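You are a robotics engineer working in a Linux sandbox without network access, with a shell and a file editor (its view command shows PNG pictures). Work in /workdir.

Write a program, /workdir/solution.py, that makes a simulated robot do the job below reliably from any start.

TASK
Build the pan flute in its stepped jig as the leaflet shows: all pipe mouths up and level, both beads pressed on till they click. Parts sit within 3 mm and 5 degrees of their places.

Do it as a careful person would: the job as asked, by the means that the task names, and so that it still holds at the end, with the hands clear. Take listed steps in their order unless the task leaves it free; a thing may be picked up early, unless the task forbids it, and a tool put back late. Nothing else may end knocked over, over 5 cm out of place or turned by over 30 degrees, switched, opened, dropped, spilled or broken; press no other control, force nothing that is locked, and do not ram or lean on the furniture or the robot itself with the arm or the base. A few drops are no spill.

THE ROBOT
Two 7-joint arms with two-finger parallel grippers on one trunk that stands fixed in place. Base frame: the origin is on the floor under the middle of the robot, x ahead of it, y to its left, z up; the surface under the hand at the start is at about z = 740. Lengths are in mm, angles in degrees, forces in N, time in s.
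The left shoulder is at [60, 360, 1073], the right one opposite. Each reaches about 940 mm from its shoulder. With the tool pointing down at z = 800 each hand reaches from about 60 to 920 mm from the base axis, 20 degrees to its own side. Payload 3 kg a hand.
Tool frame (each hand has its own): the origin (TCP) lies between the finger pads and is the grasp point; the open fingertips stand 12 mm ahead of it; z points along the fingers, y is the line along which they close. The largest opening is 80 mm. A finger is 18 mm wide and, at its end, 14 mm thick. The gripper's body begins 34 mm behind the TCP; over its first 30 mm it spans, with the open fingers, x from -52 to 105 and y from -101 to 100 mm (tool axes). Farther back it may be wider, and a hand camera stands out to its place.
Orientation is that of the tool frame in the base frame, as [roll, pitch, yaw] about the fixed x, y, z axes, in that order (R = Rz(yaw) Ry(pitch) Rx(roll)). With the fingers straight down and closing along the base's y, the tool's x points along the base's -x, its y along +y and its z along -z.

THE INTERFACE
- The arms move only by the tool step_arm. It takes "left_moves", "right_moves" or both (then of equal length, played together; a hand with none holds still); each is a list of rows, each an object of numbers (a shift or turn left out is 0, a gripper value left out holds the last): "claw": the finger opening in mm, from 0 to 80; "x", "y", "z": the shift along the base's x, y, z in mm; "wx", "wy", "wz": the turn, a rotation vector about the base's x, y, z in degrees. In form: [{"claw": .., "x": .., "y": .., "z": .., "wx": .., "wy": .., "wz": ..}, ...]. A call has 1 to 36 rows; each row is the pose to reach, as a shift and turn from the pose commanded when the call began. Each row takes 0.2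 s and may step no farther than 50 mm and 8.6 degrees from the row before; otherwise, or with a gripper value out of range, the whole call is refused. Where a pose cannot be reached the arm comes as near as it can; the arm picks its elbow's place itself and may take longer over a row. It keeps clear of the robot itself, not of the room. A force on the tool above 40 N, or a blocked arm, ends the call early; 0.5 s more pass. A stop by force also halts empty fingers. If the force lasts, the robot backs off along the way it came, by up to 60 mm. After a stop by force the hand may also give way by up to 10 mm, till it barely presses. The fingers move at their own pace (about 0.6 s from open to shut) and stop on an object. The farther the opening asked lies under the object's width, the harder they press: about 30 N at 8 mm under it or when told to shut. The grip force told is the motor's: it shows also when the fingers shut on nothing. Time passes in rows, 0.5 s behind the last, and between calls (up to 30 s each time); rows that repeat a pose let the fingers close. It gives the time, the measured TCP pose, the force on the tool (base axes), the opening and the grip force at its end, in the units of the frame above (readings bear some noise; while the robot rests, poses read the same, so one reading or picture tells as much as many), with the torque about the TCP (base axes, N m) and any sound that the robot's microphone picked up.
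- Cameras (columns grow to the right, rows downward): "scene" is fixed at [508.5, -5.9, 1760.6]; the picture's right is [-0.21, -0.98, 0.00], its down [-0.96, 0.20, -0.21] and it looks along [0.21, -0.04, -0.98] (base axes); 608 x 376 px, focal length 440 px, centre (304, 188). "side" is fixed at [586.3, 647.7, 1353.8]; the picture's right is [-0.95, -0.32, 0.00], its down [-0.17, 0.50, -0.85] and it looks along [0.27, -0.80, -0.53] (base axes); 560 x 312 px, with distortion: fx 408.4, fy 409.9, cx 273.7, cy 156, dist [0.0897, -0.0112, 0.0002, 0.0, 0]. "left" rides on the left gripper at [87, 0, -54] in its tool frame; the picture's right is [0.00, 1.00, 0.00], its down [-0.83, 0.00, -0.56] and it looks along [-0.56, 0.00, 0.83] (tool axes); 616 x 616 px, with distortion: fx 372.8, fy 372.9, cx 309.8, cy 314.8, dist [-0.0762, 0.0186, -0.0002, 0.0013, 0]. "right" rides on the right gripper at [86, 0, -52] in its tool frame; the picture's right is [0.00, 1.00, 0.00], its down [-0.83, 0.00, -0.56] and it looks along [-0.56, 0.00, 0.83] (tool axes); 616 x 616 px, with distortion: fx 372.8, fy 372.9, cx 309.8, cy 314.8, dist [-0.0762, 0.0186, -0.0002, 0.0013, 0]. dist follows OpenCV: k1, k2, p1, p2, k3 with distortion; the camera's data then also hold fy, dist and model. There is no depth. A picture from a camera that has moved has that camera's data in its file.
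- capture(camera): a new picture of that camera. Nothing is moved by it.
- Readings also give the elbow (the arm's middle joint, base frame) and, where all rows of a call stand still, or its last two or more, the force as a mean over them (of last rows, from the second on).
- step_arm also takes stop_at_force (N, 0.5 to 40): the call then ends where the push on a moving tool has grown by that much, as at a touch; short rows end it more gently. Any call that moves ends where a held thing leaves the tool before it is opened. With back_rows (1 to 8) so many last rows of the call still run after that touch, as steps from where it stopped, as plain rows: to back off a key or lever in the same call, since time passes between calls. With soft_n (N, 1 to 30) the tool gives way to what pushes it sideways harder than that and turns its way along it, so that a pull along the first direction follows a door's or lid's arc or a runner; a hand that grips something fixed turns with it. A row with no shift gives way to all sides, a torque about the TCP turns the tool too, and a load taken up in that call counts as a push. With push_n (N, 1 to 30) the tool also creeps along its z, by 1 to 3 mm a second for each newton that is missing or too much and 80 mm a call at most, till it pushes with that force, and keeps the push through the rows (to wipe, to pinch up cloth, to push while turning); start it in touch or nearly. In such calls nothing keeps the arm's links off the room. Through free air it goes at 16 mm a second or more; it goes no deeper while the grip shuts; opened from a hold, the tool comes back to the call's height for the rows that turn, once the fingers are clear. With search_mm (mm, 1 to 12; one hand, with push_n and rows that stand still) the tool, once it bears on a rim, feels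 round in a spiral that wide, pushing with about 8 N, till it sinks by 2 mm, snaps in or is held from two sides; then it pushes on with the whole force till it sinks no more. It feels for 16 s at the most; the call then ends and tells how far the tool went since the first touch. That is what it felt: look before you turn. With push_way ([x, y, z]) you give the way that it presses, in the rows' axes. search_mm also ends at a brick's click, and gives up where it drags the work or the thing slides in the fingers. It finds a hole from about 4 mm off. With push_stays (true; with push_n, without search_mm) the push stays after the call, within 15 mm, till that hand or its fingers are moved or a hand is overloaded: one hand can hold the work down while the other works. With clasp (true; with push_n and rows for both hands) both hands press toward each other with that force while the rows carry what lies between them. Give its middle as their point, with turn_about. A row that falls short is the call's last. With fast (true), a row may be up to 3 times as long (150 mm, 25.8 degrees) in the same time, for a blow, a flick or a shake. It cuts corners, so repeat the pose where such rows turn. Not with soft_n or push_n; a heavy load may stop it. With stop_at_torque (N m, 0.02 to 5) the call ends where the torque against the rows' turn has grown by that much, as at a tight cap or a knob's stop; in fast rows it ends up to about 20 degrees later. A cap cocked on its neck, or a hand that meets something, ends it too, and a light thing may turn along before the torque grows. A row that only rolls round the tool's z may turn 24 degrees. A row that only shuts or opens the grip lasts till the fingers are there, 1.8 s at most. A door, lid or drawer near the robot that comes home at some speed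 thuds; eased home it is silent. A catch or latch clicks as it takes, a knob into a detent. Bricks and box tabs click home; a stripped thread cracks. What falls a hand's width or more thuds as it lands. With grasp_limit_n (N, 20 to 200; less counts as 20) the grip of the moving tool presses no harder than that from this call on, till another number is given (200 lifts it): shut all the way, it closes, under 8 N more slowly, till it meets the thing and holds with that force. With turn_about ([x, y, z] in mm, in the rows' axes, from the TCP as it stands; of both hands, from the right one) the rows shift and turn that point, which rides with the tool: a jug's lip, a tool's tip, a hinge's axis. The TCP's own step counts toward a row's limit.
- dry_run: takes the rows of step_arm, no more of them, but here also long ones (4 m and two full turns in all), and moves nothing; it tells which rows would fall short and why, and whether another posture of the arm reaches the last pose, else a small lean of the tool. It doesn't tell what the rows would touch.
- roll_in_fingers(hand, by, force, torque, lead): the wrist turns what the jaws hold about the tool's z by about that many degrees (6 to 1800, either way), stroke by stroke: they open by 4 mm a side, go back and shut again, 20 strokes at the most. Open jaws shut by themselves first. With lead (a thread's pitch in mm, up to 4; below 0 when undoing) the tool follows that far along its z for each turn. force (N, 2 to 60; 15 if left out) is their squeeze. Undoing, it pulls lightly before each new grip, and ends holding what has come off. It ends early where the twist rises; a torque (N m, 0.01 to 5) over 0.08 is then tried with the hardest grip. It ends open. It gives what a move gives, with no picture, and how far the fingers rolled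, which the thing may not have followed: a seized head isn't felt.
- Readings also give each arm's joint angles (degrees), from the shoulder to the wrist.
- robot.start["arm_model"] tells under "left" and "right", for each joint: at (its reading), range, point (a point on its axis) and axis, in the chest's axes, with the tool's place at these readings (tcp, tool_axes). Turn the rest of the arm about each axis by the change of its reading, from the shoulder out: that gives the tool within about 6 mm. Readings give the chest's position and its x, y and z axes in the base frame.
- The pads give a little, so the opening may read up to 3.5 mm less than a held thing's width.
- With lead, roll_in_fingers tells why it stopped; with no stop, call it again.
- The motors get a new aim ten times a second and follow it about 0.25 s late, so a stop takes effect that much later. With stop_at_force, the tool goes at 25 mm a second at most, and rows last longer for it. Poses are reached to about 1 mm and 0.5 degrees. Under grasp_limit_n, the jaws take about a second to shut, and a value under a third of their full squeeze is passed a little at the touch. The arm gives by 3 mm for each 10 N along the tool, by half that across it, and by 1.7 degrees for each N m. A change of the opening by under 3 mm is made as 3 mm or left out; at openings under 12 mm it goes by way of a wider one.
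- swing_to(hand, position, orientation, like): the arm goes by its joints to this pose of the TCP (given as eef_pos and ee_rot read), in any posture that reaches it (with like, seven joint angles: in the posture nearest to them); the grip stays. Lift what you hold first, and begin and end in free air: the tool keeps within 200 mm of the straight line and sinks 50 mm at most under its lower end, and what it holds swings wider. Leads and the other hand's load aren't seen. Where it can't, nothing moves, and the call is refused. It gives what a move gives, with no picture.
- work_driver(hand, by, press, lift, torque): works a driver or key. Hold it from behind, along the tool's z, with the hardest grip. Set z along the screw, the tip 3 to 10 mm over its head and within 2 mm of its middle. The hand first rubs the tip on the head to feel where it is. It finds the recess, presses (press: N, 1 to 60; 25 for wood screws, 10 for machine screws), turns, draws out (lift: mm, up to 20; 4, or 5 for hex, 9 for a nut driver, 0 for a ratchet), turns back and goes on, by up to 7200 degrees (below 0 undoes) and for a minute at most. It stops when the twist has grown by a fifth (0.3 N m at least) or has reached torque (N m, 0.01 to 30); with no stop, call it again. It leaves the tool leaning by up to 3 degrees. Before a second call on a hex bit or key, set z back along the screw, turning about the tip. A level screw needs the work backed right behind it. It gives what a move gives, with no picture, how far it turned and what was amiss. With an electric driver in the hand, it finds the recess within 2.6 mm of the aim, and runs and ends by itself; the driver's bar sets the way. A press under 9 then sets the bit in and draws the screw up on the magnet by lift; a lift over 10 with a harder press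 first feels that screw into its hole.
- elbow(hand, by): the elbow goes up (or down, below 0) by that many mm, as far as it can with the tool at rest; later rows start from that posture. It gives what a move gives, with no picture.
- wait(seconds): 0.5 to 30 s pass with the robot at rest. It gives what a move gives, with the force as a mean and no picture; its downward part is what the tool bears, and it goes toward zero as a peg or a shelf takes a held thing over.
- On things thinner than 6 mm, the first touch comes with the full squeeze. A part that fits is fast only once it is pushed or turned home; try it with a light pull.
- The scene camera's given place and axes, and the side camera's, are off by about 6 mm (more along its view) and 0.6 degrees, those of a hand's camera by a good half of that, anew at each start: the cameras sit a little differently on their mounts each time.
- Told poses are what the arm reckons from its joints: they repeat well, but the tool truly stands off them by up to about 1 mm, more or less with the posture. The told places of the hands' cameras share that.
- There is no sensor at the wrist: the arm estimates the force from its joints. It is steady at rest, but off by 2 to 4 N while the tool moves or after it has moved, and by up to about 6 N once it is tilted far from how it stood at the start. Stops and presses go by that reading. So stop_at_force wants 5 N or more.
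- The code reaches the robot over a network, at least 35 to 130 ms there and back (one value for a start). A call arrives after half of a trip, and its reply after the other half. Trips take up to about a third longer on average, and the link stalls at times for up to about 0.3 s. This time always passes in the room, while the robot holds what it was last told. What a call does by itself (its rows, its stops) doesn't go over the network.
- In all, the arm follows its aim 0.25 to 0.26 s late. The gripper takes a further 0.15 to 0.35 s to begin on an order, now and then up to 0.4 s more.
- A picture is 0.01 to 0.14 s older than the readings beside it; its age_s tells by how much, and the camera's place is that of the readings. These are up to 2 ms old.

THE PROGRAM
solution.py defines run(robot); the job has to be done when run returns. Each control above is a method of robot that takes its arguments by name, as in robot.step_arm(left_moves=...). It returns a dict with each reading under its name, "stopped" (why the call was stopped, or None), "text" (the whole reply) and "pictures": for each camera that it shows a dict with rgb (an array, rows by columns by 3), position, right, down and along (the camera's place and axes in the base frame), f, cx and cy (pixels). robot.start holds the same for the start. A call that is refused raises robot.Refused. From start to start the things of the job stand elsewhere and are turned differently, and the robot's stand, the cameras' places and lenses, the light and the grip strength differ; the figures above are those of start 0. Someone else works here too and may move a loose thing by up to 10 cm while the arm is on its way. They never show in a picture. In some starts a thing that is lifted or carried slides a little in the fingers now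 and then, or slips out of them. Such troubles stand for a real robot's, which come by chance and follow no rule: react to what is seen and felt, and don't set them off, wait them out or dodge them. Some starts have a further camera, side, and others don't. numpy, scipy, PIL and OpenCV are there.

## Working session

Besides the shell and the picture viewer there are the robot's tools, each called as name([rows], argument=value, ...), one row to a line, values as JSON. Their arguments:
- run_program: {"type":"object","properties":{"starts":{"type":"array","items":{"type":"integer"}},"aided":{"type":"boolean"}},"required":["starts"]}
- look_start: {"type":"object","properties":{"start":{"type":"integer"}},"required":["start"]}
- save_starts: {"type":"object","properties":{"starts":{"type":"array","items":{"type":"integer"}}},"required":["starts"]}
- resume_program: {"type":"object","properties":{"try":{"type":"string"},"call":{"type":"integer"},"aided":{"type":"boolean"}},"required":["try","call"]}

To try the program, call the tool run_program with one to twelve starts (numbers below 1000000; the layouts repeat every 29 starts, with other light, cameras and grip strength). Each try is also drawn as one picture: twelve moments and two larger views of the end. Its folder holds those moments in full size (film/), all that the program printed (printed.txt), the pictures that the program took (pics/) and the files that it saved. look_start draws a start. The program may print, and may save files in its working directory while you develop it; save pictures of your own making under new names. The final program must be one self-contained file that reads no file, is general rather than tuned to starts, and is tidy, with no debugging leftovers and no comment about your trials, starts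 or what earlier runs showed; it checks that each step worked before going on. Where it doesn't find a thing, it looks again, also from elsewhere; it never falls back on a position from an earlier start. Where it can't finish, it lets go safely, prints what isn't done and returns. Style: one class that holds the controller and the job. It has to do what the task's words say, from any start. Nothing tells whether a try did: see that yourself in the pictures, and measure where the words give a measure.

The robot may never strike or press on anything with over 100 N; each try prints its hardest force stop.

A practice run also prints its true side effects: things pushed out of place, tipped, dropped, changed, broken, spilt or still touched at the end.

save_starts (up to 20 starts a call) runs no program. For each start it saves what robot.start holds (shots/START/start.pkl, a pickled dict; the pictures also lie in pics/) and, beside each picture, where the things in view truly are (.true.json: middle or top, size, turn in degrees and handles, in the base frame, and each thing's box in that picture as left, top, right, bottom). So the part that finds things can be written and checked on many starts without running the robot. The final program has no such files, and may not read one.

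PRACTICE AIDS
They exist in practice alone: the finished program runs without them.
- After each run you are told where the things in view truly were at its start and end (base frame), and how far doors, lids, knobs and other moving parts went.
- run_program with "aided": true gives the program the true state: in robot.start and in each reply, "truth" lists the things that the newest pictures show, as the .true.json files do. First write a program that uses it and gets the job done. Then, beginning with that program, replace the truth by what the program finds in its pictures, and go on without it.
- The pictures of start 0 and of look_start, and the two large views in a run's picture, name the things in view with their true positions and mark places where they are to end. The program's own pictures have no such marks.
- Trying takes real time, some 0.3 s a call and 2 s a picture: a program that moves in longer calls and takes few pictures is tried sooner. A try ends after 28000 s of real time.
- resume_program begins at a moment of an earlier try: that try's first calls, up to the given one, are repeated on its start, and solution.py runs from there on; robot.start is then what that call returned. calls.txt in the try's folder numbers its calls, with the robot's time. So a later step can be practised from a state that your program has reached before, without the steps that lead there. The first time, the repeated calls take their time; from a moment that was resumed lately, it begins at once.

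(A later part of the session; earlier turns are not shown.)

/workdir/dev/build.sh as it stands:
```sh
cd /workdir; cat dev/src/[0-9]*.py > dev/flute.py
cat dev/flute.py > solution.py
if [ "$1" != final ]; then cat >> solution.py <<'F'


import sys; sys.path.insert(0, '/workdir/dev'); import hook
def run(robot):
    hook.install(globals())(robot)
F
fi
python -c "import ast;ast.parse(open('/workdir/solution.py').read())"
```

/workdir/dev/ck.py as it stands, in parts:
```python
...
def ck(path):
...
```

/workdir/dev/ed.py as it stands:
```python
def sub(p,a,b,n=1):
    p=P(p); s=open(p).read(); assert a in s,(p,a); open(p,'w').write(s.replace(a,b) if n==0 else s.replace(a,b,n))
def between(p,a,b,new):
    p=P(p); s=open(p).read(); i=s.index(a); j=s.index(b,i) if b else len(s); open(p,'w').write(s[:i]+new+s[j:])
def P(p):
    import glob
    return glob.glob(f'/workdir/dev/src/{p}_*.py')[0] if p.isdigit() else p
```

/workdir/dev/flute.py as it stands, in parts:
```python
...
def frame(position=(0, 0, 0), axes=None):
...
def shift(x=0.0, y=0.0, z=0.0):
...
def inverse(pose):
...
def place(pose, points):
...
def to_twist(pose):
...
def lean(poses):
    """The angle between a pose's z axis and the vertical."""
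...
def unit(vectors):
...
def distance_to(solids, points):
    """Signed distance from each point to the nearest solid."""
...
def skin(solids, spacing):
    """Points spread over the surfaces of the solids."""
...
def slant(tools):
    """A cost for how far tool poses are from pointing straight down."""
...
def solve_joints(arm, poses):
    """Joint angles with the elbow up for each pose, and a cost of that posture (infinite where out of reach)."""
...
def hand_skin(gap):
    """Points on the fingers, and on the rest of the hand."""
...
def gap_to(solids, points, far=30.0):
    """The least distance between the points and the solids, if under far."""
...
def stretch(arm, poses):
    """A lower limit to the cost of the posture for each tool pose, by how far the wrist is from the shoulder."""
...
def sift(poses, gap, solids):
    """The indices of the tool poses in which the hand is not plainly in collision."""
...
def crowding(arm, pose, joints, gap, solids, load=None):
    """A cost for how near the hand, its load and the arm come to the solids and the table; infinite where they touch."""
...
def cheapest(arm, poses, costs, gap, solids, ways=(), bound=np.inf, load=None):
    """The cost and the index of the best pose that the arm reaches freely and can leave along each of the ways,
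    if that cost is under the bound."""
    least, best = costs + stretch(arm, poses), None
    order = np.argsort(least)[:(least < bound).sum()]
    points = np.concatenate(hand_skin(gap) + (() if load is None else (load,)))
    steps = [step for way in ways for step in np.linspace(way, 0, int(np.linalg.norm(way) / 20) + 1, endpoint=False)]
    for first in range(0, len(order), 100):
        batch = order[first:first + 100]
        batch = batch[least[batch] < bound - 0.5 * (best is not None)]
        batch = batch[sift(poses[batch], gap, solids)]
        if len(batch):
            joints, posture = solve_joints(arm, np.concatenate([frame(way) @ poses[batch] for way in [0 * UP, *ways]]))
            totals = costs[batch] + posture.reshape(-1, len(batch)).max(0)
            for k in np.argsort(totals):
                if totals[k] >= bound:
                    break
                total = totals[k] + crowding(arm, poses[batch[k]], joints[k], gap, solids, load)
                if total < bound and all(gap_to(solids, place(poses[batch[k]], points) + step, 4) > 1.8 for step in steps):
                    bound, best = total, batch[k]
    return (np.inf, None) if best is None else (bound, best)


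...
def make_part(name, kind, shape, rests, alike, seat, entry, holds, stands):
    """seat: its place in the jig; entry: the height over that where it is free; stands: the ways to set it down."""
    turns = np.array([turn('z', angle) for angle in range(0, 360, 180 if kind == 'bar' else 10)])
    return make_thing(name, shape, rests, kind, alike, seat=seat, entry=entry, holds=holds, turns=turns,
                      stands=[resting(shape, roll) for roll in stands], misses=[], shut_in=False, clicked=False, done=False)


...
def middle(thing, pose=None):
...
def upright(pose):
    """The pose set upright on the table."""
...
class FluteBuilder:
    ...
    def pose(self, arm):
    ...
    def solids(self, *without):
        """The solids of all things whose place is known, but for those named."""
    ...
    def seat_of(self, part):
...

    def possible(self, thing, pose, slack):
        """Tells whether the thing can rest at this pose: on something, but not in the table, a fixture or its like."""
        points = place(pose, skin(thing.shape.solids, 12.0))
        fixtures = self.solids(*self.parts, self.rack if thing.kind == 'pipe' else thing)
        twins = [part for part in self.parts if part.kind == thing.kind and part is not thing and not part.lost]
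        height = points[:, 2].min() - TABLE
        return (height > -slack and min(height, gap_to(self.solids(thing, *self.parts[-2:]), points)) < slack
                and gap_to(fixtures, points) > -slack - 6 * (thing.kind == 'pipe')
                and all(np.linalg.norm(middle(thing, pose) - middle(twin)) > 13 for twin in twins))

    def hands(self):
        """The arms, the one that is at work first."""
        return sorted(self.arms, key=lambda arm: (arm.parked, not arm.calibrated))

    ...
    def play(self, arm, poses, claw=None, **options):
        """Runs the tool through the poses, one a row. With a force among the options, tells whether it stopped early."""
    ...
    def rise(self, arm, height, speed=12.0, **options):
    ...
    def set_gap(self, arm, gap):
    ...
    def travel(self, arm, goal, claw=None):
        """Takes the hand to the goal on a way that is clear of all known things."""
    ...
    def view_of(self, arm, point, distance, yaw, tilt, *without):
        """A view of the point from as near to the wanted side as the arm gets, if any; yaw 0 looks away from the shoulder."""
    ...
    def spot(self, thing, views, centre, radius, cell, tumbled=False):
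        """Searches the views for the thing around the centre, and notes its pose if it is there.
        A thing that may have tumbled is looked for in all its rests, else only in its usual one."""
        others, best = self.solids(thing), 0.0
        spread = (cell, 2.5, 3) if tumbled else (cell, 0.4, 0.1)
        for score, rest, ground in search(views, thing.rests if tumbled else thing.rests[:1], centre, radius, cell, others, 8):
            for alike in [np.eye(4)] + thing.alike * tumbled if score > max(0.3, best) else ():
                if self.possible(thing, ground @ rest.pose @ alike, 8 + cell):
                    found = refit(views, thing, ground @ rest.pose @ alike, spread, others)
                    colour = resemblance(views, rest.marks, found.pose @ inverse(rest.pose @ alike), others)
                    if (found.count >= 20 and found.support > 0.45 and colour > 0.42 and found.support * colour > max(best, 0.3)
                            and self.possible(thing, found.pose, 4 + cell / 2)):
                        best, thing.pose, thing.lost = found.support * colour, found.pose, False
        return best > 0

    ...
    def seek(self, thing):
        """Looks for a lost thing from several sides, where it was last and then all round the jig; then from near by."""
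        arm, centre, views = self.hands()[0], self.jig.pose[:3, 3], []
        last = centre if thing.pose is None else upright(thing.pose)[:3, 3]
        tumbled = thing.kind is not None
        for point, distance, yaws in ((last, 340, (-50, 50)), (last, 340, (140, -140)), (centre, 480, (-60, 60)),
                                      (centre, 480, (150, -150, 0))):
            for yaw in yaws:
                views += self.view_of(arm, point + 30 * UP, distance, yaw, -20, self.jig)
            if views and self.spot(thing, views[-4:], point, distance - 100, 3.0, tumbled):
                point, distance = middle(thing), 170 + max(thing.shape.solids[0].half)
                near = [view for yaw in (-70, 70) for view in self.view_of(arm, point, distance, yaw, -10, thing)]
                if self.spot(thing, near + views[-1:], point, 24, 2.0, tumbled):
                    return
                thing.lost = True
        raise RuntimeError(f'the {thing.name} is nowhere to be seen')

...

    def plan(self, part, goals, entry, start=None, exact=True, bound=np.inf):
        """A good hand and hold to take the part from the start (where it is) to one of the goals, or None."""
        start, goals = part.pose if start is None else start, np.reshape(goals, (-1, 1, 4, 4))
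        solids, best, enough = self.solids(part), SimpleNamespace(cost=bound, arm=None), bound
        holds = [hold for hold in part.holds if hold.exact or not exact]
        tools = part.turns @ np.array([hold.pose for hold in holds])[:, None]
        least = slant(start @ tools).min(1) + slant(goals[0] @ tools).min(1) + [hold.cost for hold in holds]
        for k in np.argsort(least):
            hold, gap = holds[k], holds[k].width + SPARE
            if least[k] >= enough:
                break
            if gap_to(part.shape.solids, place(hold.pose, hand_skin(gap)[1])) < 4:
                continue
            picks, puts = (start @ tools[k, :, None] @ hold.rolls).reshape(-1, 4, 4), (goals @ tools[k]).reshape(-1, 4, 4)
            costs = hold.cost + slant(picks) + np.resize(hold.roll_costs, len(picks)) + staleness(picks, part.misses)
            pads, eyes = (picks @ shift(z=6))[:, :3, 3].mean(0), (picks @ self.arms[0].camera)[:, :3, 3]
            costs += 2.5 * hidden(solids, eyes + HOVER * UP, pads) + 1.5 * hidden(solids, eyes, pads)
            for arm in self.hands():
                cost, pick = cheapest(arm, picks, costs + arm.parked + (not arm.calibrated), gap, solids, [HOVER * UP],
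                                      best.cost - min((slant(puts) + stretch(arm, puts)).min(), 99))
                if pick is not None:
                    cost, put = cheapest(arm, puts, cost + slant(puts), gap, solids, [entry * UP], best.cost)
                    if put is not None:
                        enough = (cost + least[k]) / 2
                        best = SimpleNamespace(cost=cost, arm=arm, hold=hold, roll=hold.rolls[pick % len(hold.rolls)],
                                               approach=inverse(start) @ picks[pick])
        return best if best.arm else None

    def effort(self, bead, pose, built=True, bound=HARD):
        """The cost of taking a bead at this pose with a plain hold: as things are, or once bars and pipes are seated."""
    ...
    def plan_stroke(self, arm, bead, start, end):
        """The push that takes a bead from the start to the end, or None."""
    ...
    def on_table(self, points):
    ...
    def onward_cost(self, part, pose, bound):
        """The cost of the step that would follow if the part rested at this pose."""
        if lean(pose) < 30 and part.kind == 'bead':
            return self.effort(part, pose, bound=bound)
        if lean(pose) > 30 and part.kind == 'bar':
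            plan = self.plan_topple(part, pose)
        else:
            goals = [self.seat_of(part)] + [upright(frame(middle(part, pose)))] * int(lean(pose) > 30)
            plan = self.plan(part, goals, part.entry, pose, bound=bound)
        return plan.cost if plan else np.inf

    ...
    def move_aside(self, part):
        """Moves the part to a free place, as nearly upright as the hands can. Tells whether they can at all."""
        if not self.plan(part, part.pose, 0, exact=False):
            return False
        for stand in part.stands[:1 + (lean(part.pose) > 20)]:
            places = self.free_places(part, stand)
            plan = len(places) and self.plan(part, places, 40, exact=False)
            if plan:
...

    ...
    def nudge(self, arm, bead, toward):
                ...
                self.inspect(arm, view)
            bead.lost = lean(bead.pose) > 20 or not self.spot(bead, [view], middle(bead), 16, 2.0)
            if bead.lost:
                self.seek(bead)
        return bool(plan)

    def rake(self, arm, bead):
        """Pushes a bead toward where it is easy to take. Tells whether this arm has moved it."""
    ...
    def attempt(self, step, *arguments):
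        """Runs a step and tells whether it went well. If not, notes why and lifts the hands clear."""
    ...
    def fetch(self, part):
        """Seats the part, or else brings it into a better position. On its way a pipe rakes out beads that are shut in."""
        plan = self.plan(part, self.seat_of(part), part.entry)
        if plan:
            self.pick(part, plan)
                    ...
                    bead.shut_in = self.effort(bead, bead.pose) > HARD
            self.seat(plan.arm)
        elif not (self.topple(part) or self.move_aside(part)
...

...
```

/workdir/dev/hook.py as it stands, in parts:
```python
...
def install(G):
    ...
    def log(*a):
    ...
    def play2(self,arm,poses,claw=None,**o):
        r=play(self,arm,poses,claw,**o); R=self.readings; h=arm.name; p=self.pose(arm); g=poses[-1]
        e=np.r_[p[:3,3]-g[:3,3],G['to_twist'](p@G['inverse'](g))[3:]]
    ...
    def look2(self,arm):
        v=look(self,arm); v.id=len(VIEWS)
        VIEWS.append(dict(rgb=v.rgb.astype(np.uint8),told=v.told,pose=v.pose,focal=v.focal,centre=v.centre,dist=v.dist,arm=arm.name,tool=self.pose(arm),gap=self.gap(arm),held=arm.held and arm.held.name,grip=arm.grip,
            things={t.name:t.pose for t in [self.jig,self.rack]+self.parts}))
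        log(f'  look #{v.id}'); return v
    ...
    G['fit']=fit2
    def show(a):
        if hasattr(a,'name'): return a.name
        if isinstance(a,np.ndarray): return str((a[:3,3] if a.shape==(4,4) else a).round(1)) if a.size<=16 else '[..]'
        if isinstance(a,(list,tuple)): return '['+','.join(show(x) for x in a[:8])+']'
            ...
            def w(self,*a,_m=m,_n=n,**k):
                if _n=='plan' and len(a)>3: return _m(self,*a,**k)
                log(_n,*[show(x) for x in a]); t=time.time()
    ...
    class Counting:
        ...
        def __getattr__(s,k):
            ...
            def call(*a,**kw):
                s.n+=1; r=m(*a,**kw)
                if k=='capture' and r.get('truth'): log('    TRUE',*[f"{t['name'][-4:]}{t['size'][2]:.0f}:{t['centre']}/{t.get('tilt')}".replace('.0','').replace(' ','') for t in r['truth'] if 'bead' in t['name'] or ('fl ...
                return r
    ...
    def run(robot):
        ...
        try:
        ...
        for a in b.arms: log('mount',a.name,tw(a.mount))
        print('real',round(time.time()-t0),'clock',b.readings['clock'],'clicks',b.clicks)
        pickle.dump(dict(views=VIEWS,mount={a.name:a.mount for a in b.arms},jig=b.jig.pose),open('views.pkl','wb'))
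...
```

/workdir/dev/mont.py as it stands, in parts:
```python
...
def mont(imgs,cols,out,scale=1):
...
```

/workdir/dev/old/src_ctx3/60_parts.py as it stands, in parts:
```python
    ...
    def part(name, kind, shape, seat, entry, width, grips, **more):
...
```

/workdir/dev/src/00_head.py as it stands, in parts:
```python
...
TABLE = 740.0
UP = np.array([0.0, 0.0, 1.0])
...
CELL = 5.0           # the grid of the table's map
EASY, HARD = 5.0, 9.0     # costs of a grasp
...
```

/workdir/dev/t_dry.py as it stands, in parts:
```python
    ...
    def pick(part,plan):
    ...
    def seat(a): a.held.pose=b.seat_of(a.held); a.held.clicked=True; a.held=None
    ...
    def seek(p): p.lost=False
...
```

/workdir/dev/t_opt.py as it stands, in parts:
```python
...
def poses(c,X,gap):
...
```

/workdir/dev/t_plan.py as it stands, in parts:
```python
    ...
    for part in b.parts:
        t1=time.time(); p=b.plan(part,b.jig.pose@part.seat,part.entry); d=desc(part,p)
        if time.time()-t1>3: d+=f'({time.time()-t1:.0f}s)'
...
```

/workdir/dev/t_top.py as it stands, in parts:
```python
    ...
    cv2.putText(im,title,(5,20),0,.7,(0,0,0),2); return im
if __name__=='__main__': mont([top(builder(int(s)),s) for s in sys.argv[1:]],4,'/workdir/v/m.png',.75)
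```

View /workdir/runs/020_start22/film.png

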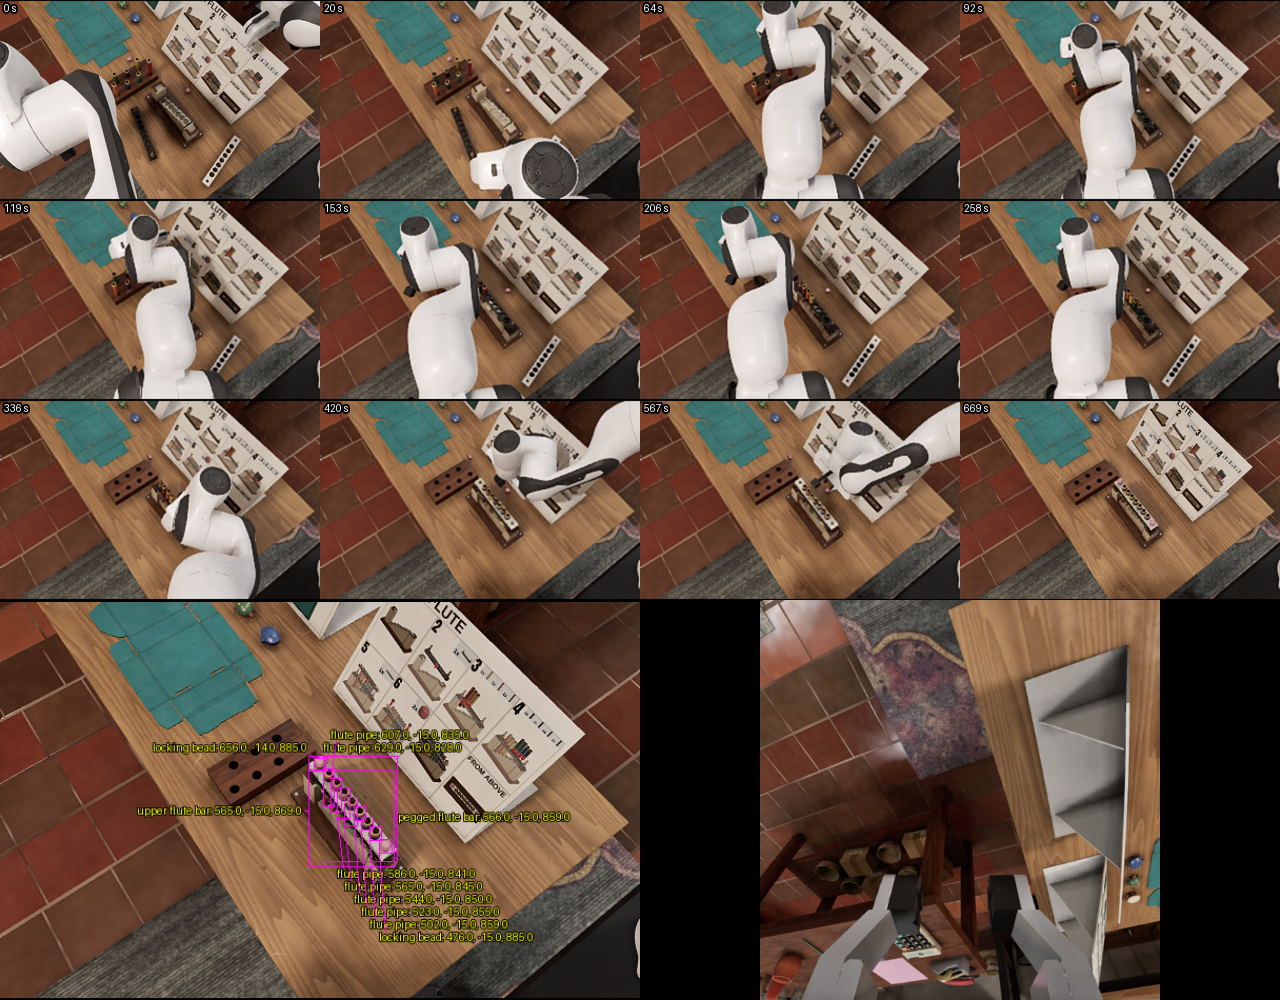

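```bash
cd /workdir; cat > dev/e1.py <<'E'
from ed import *
between('70',"    def possible(","    def hands(",'''    def possible(self, part, pose, slack):
        """Tells whether the part can rest at this pose: on something, but not in the table, a fixture or its like."""
        points = place(pose, skin(part.shape.solids, 12.0))
        height = points[:, 2].min() - TABLE
        under = points[points[:, 2] < TABLE + height + 4] - (slack + 2) * UP
        fixtures = self.solids(*self.parts, self.rack if part.kind == 'pipe' else None)
        twins = [other for other in self.parts if other.kind == part.kind and other is not part and not other.lost]
        return (height > -slack and (height < slack + 2 or gap_to(self.solids(part, *self.parts[-2:]), under) < -1)
                and gap_to(fixtures, points) > -slack - 6 * (part.kind == 'pipe')
                and all(np.linalg.norm(middle(part, pose) - middle(twin)) > 13 for twin in twins))

''')
sub('70',"                if self.possible(thing, ground @ rest.pose @ alike, 8 + cell):","                if not thing.kind or self.possible(thing, ground @ rest.pose @ alike, 8 + cell):")
sub('70',"and self.possible(thing, found.pose, 4 + cell / 2)):","and (not thing.kind or self.possible(thing, found.pose, 4 + cell / 2))):")
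sub('/workdir/dev/hook.py',"'clicks',b.clicks)","'clicks',b.clicks,'leaflets',len(b.leaflets))")
sub('/workdir/dev/hook.py',"        r=play(self,arm,poses,claw,**o); R=self.readings; h=arm.name;","""        try: r=play(self,arm,poses,claw,**o)
        except RuntimeError as ex:
            R=self.readings; h=arm.name; log(f'  play! {h[0]} n={len(poses)} t={R["clock"]} at',self.pose(arm)[:3,3].round(1),'F',R[h+'_wrist_force'],'gap',R[h+'_finger_gap'],{k:v for k,v in R.items() if not k.startswith(('left','right','chest')) and k not in('text','pictures','clock','truth')}); raise
        R=self.readings; h=arm.name;""")
E
cd dev; python e1.py; cd ..; sh dev/build.sh
cat > dev/t1.py <<'E'
from ck import *
b=ck('020_start12/ck_050.pkl'); arm=b.arms[0]; bead=b.parts[-1]; print(arm.held.name,to_twist(arm.grip))
s=middle(bead); w=unit(np.array([869.2,95.4,748.1])-s)
for d in (15,30): print(d,b.plan_stroke(arm,bead,s,s+d*w) and b.plan_stroke(arm,bead,s,s+d*w).cost)
E
python dev/t1.py; sed -n 240,247p runs/020_start12/log.txt | cut -c1-300
```

```text
red pipe [  32.4    0.7  114.4  -56.5 -154.7    7.9]
15 None
30 6.006173308284341
[  143] plan_raking left second bead
[  159] plan_raking -> [[869.2  95.4 748.1],[843.3 110.4 748.1],[813.3 110.5 748.1],[783.3 110.6 748.1],[753.3 110.6 748.1],[723.3 110.7 748.1]] 15.9s
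[  159] nudge left second bead [869.2  95.4 748.1]
[  159] nudge -> False 0.0s
[  159] plan_raking left second bead
[  175] plan_raking -> [[869.2  95.4 748.1],[843.3 110.4 748.1],[813.3 110.5 748.1],[783.3 110.6 748.1],[753.3 110.6 748.1],[723.3 110.7 748.1]] 15.5s
[  175] nudge left second bead [869.2  95.4 748.1]
[  175] nudge -> False 0.0s
```

```bash
cd /workdir; cat > dev/t1.py <<'E'
from ck import *; from mont import mont
ims=[]
for r in ['020_start12','020_start3','020_start19','020_start22','018_start104','018_start27','018_start8','018_start107']:
    b=ck(r+'/'+sorted(glob.glob(f'/workdir/runs/{r}/ck_*'))[0].split('/')[-1])
    im=np.repeat((b.bare*200).astype(np.uint8)[...,None],3,2); im[distance_to(b.solids(),b.ground+3*UP)<0]=(255,0,0)
    ims.append(cv2.resize(im[::-1,::-1],None,fx=2.5,fy=2.5,interpolation=cv2.INTER_NEAREST))
mont(ims,4,'/workdir/v/m.png',1)
E
python dev/t1.py
```

```text
(no output)
```

View /workdir/v/m.png

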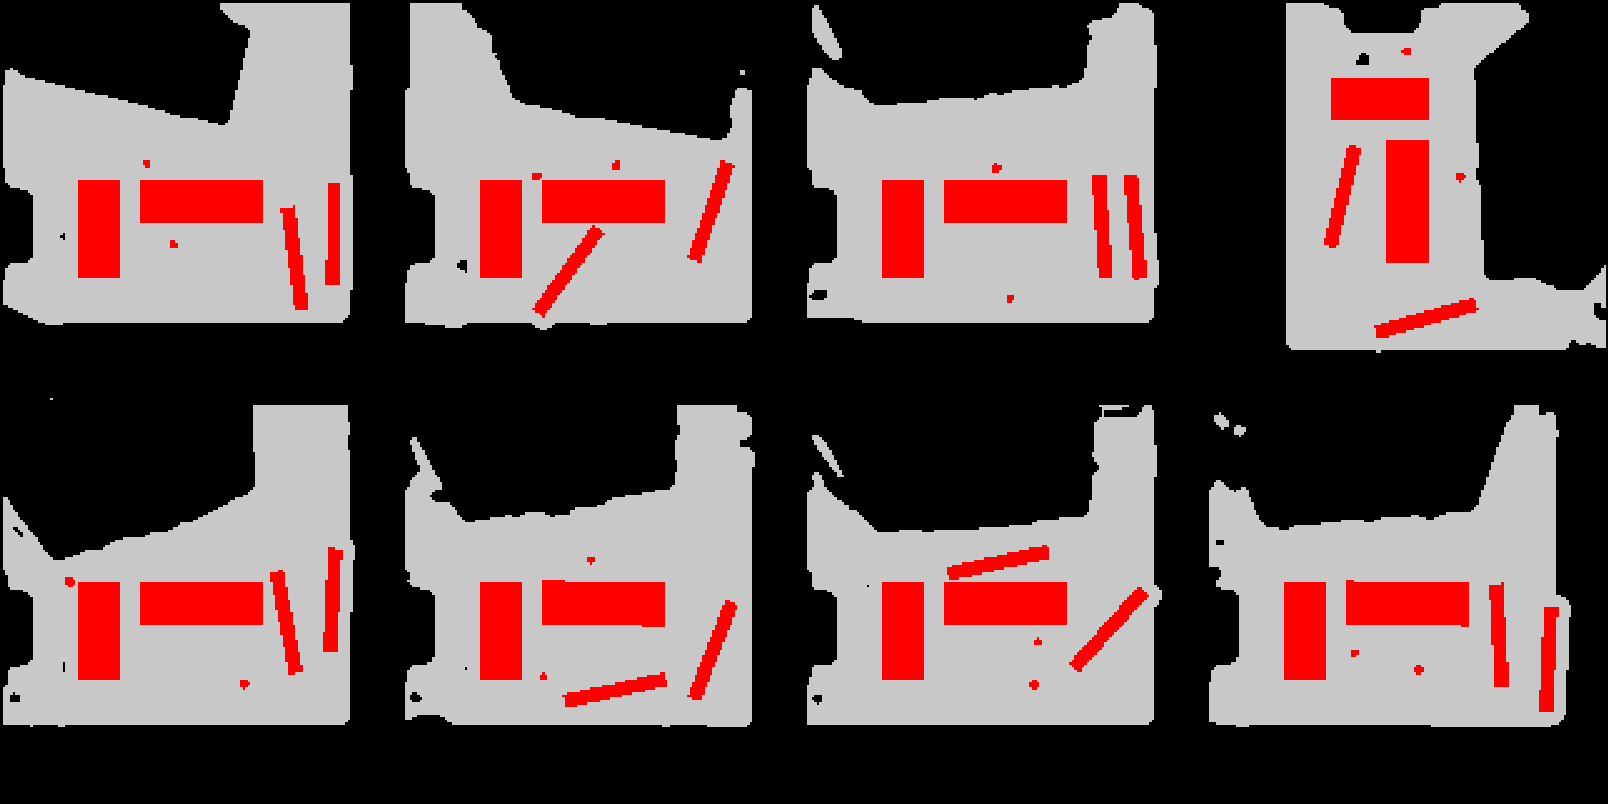

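```bash
cd /workdir; cat > dev/t1.py <<'E'
from ck import *
b=ck('020_start12/ck_050.pkl'); arm=b.arms[0]; bead=b.parts[-1]
s=middle(bead); way=unit((np.array([869.2,95.4,748.1])-s)*(1,1,0))
for d in (15,30):
    end=s+d*way; behind=s-24.5*way
    print(gap_to(b.solids(bead,arm.held), np.linspace(behind, end, 12)[np.r_[0, 6:12]]), b.on_table(np.array([end+20*way])),end+20*way)
c=np.rint((np.array([865,99.])-b.ground[0,0,:2])/CELL).astype(int); print(b.bare[c[0]-3:c[0]+4,c[1]-3:c[1]+4]*1)
E
python dev/t1.py
```

```text
19.884449495783215 True [865.7  98.9 748.1]
12.222622007025558 True [855.1 109.5 748.1]
[[1 1 1 1 1 1 1]
 [1 1 1 1 1 1 1]
 [1 1 1 1 1 1 1]
 [1 1 1 1 1 1 1]
 [1 1 1 1 1 1 1]
 [1 1 1 1 1 1 1]
 [1 1 1 1 1 1 1]]
```

```bash
cd /workdir; cat >> dev/t1.py <<'E'
import flute
def ch(arm,poses,costs,gap,solids,ways=(),bound=np.inf,load=None):
    least=costs+stretch(arm,poses); idx=np.flatnonzero(least<bound); print('reach',len(idx)); idx=idx[sift(poses[idx],gap,solids)]; print('sift',len(idx))
    points = np.concatenate(hand_skin(gap) + (load,))
    for k in idx:
        j,p=solve_joints(arm,np.array([frame(w)@poses[k] for w in [0*UP,*ways]]))
        if np.isfinite(p.max()): print(k,round(costs[k],1),p,round(crowding(arm,poses[k],j[0],gap,solids,load),1),[round(gap_to(solids,place(poses[k],points)+ways[1]*f),1) for f in np.linspace(0,1,7)],round(gap_to(solids,place(poses[k],load)),1))
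    return np.inf,None
flute.cheapest=ch
b.plan_stroke(arm,bead,s,s+30*way)
E
python dev/t1.py | tail -32
```

```text
19.884449495783215 True [865.7  98.9 748.1]
12.222622007025558 True [855.1 109.5 748.1]
[[1 1 1 1 1 1 1]
 [1 1 1 1 1 1 1]
 [1 1 1 1 1 1 1]
 [1 1 1 1 1 1 1]
 [1 1 1 1 1 1 1]
 [1 1 1 1 1 1 1]
 [1 1 1 1 1 1 1]]
reach 36
sift 16
9 2.7 [0.5 0.3 0.2] inf [np.float64(9.0), np.float64(8.3), np.float64(7.8), np.float64(5.0), np.float64(1.3), np.float64(0.1), np.float64(-2.7)] 30.0
10 4.3 [0.2 0.2 0.3] inf [np.float64(1.1), np.float64(-2.7), np.float64(1.1), np.float64(0.8), np.float64(-2.6), np.float64(-2.2), np.float64(-3.5)] 22.4
20 6.9 [3.1 2.2 0.3] inf [np.float64(8.4), np.float64(8.3), np.float64(7.4), np.float64(5.4), np.float64(3.9), np.float64(0.2), np.float64(0.2)] 30.0
21 8.5 [0.5 0.4 0.5] inf [np.float64(0.1), np.float64(-0.7), np.float64(0.1), np.float64(-0.2), np.float64(0.7), np.float64(-1.6), np.float64(-0.1)] 23.7
113 6.5 [2.9 2.7 2.4] inf [np.float64(-2.1), np.float64(-0.0), np.float64(0.9), np.float64(2.2), np.float64(0.7), np.float64(0.1), np.float64(1.1)] 16.9
124 6.5 [0.9 0.7 0.3] inf [np.float64(-2.9), np.float64(-1.0), np.float64(-1.8), np.float64(-3.0), np.float64(-1.8), np.float64(-2.0), np.float64(-0.6)] 8.7
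135 6.4 [1.7 1.4 0.2] inf [np.float64(-0.1), np.float64(-2.0), np.float64(-1.0), np.float64(-2.2), np.float64(-4.2), np.float64(-6.1), np.float64(-6.6)] 7.2
240 2.3 [0.7 0.4 0. ] inf [np.float64(0.1), np.float64(-1.0), np.float64(1.6), np.float64(1.6), np.float64(1.7), np.float64(1.1), np.float64(3.8)] 30.0
251 2.4 [0.1 0.  0. ] 3.5 [np.float64(4.5), np.float64(-1.0), np.float64(-0.5), np.float64(2.3), np.float64(1.5), np.float64(1.6), np.float64(2.5)] 30.0
262 2.5 [0.1 0.1 0.1] inf [np.float64(8.3), np.float64(6.9), np.float64(5.1), np.float64(-0.3), np.float64(-2.4), np.float64(2.0), np.float64(0.6)] 30.0
263 4.1 [0.1 0.1 0.1] inf [np.float64(-2.2), np.float64(-1.7), np.float64(-1.0), np.float64(-2.5), np.float64(-3.0), np.float64(-1.1), np.float64(1.5)] 23.6
```

```bash
cd /workdir; cat > dev/e1.py <<'E'
from ed import *
sub('50',"int(np.linalg.norm(way) / 20) + 1","int(np.linalg.norm(way) / 8) + 1")
sub('70','''    def plan(self, part, goals, entry, start=None, exact=True, bound=np.inf):
        """A good hand and hold to take the part from the start (where it is) to one of the goals, or None."""''',
'''    def plan(self, part, holds, goals, entry, start=None, bound=np.inf):
        """A good hand and one of the holds to take the part from the start (where it is) to one of the goals, or None."""''')
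sub('70',"        holds = [hold for hold in part.holds if hold.exact or not exact]\n","")
sub('70',"self.plan(part, goals, part.entry, pose, bound=bound)","self.plan(part, part.exact_holds, goals, part.entry, pose, bound)")
sub('70',"self.plan(part, part.pose, 0, exact=False)","self.plan(part, part.holds, part.pose, 0)")
sub('70',"self.plan(part, places, 40, exact=False)","self.plan(part, part.holds, places, 40)")
between('70',"        plan = self.plan(part, self.seat_of(part), part.entry)\n","            self.seat(plan.arm)",'''        shut_in = [bead for bead in self.parts if part.kind == 'pipe' and bead.shut_in and not bead.lost]
        high_holds = [hold for hold in part.holds if hold.pose[2, 3] > 2 * part.shape.middle[2] - 4]
        plan = (shut_in and self.plan(part, high_holds, self.seat_of(part), part.entry)
                or self.plan(part, part.exact_holds, self.seat_of(part), part.entry))
        if plan:
            self.pick(part, plan)
            for bead in shut_in:
                self.rake(plan.arm, bead)
                bead.shut_in = self.effort(bead, bead.pose) > HARD
''')
sub('60',"holds=holds, turns=turns,\n                      stands=","holds=holds, turns=turns,\n                      exact_holds=[hold for hold in holds if hold.exact],\n                      stands=")
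sub('70','''            bead.lost = lean(bead.pose) > 20 or not self.spot(bead, [view], middle(bead), 16, 2.0)
            if bead.lost:
                self.seek(bead)
''','''            point, bead.lost = middle(bead), True
            if not (self.spot(bead, [view], point, 12, 2.0)
                    or self.spot(bead, self.view_of(arm, point, 280, 0, -10, bead), point, 24, 2.0)):
                self.seek(bead)
''')
sub('70',"point, distance = middle(thing), 170 + max(thing.shape.solids[0].half)","point, distance = middle(thing), 280 if arm.held else 170 + max(thing.shape.solids[0].half)")
sub('70',"        others, best = self.solids(thing), 0.0\n","        others, best = self.solids(thing), 0.0\n        if not views:\n            return False\n")
sub('70',"if views and self.spot(thing, views[-4:]","if self.spot(thing, views[-4:]")
sub('/workdir/dev/hook.py',"if _n=='plan' and len(a)>3: return _m(self,*a,**k)","if _n=='plan' and len(a)>4: return _m(self,*a,**k)")
sub('/workdir/dev/hook.py',"    def show(a):\n","    def show(a):\n        if isinstance(a,list) and len(a)>8 and hasattr(a[0],'rolls'): return f'{len(a)}holds'\n")
sub('/workdir/dev/t_plan.py',"b.plan(part,b.jig.pose@part.seat","b.plan(part,part.exact_holds,b.jig.pose@part.seat")
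E
cd dev; python e1.py; cd ..; sh dev/build.sh; ls dev/surveys | tr '\n' ' '
export OMP_NUM_THREADS=1 OPENBLAS_NUM_THREADS=1; (python dev/t_dry.py v/a.png 3 12 19 > v/a.txt 2>&1 &  python dev/t_dry.py v/b.png 0 22 25 > v/b.txt 2>&1; wait); cat v/a.txt v/b.txt
```

```text
0.pkl 11.pkl 12.pkl 14.pkl 16.pkl 17.pkl 18.pkl 19.pkl 20.pkl 22.pkl 25.pkl 27.pkl 3.pkl 4.pkl 5.pkl 8.pkl 3 peg:1r-0 red:4l+8 rake[26,73]>[0,88][-21,109][-50,117][-80,117][-106,102][-135,94][-161,79][-190,71] e2.6(17s) p3 p2 p2 p2 p3 p3 p3 p4 p3 p2 p2 p2 p2 p1 p1 p1 rake[-133,51]>[-125,80][-155,80][-185,80][-214,72] e2.0(12s) p0 p2 p1 p1 p1 p1 p1 p1 ora:1l+8 yel:2l+8 gre:2l+16 tea:3l+16 blu:2r+8 pur:3r+24 upp:3r-0 fir:6l-8 sec:15l-24 OK 36
12 peg:5r+16 red:5l+16 rake[-109,75]>[-138,68][-146,39][-146,9][-146,-21][-146,-51][-146,-81] e2.8(15s) p4 p2 p2 p2 p1 p1 p1 p1 p1 p1 p1 p1 ora:5r+24 yel:6l+24 gre:4r+24 tea:8r+32(4s) blu:3r+24 pur:7r-40 upp:5r-24 fir:4l+8 sec:12r-0r10 OK 32
19 peg:1r+0 red:4l+8 rake[-19,66]>[-48,74][-69,95][-90,116][-120,116][-146,101][-175,93][-201,78][-230,71] e2.3(22s) p4 p3 p4 p3 p3 p3 p4 p2 p3 p2 p2 p2 p2 p1 p1 p1 ora:2r-0 yel:3r-32 gre:1r-0 tea:2r+16 blu:1r-0 pur:1r+16 upp:1r-0 fir:6l-8 sec:2r+0 OK 25
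0 peg:2r+0 red:4l+8 rake[-203,144]>[-229,129][-244,103][-259,77] e1.8(11s) p3 p2 p2 p2 p1 p1 ora:2r-0 yel:3r-32 gre:1r-0 tea:2r+16 blu:1r-0 pur:1r+16 upp:1r+0 fir:2r-0 sec:11l+32r-5 OK 16
22 fir:2l-0(6s) ->[-31,-190]lean0/15 peg:0l+0 red:4r+0 rake[-300,-1]>[-274,14][-266,43][-245,64][-219,79] e0.8(7s) p4 p3 p2 p2 p2 p2 p1 p1 ora:2l-0 yel:2l+16 gre:1l+0 tea:1l-0 blu:1l-0 pur:1l+8 upp:1l-0 fir:1l-0 sec:3r+0 OK 15
25 peg:1r+0 red:3r+0 rake[103,65]>[133,65][163,65] e1.2(5s) p1 p1 p1 p1 ora:1r+0 yel:1r-0 gre:1r+8 tea:1r-0 blu:1r-0 pur:1r-0 upp:1r+0 fir:1r-0 sec:4l-8 OK 10
```

```bash
cd /workdir; python - <<'E'
import sys; sys.path.insert(0,'/workdir/dev')
from ed import *
H='/workdir/dev/hook.py'
sub(H,"                s.n+=1; r=m(*a,**kw)\n","                s.n+=1; r=m(*a,**kw); s.truth=r.get('truth') if isinstance(r,dict) else None\n")
sub(H,"held=arm.held and arm.held.name,grip=arm.grip,\n","held=arm.held and arm.held.name,grip=arm.grip,truth=getattr(self.robot,'truth',None),\n")
E
cat > dev/exp.py <<'E'
def experiment(b):
    rng=np.random.default_rng(int(abs(b.readings['left_eef_pos'][0])*10))
    b.attempt(b.survey,0); b.install(b.parts[0])
    def drop(part):
        plan=b.plan(part,part.exact_holds,b.seat_of(part),part.entry)
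        if not plan: return
        b.pick(part,plan); arm=plan.arm
        tools=b.seat_of(part)@part.turns@inverse(arm.grip)
        _,k=cheapest(arm,shift(z=1)@tools,slant(tools),arm.width+8,b.solids(part),[part.entry*UP])
        goal=shift(z=part.entry+8)@tools[k or 0]; f=rng.uniform(.15,1.)
        goal[:2,3]=f*goal[:2,3]+(1-f)*arm.aim[:2,3]+rng.uniform(-35,35,2)
        b.travel(arm,goal); arm.held=None; part.lost=True; b.set_gap(arm,40); b.rise(arm,40)
        for yaw in (-50,50): b.view_of(arm,upright(part.pose)[:3,3]+30*UP,340,yaw,-20,b.jig)
    for part in b.parts[1:8]+b.parts[9:]+[b.parts[8]]: b.attempt(drop,part)
    arm=b.hands()[0]; c=b.jig.pose[:3,3]
    for point,d,yaws in ((c,480,(-60,60,150,-150,0)),(b.rack.pose[:3,3],340,(-50,50,140)),(c,340,(-50,50,140))):
        for yaw in yaws: b.attempt(b.view_of,arm,point+30*UP,d,yaw,-20,b.jig)
E
sh dev/build.sh
```

```text
(no output)
```

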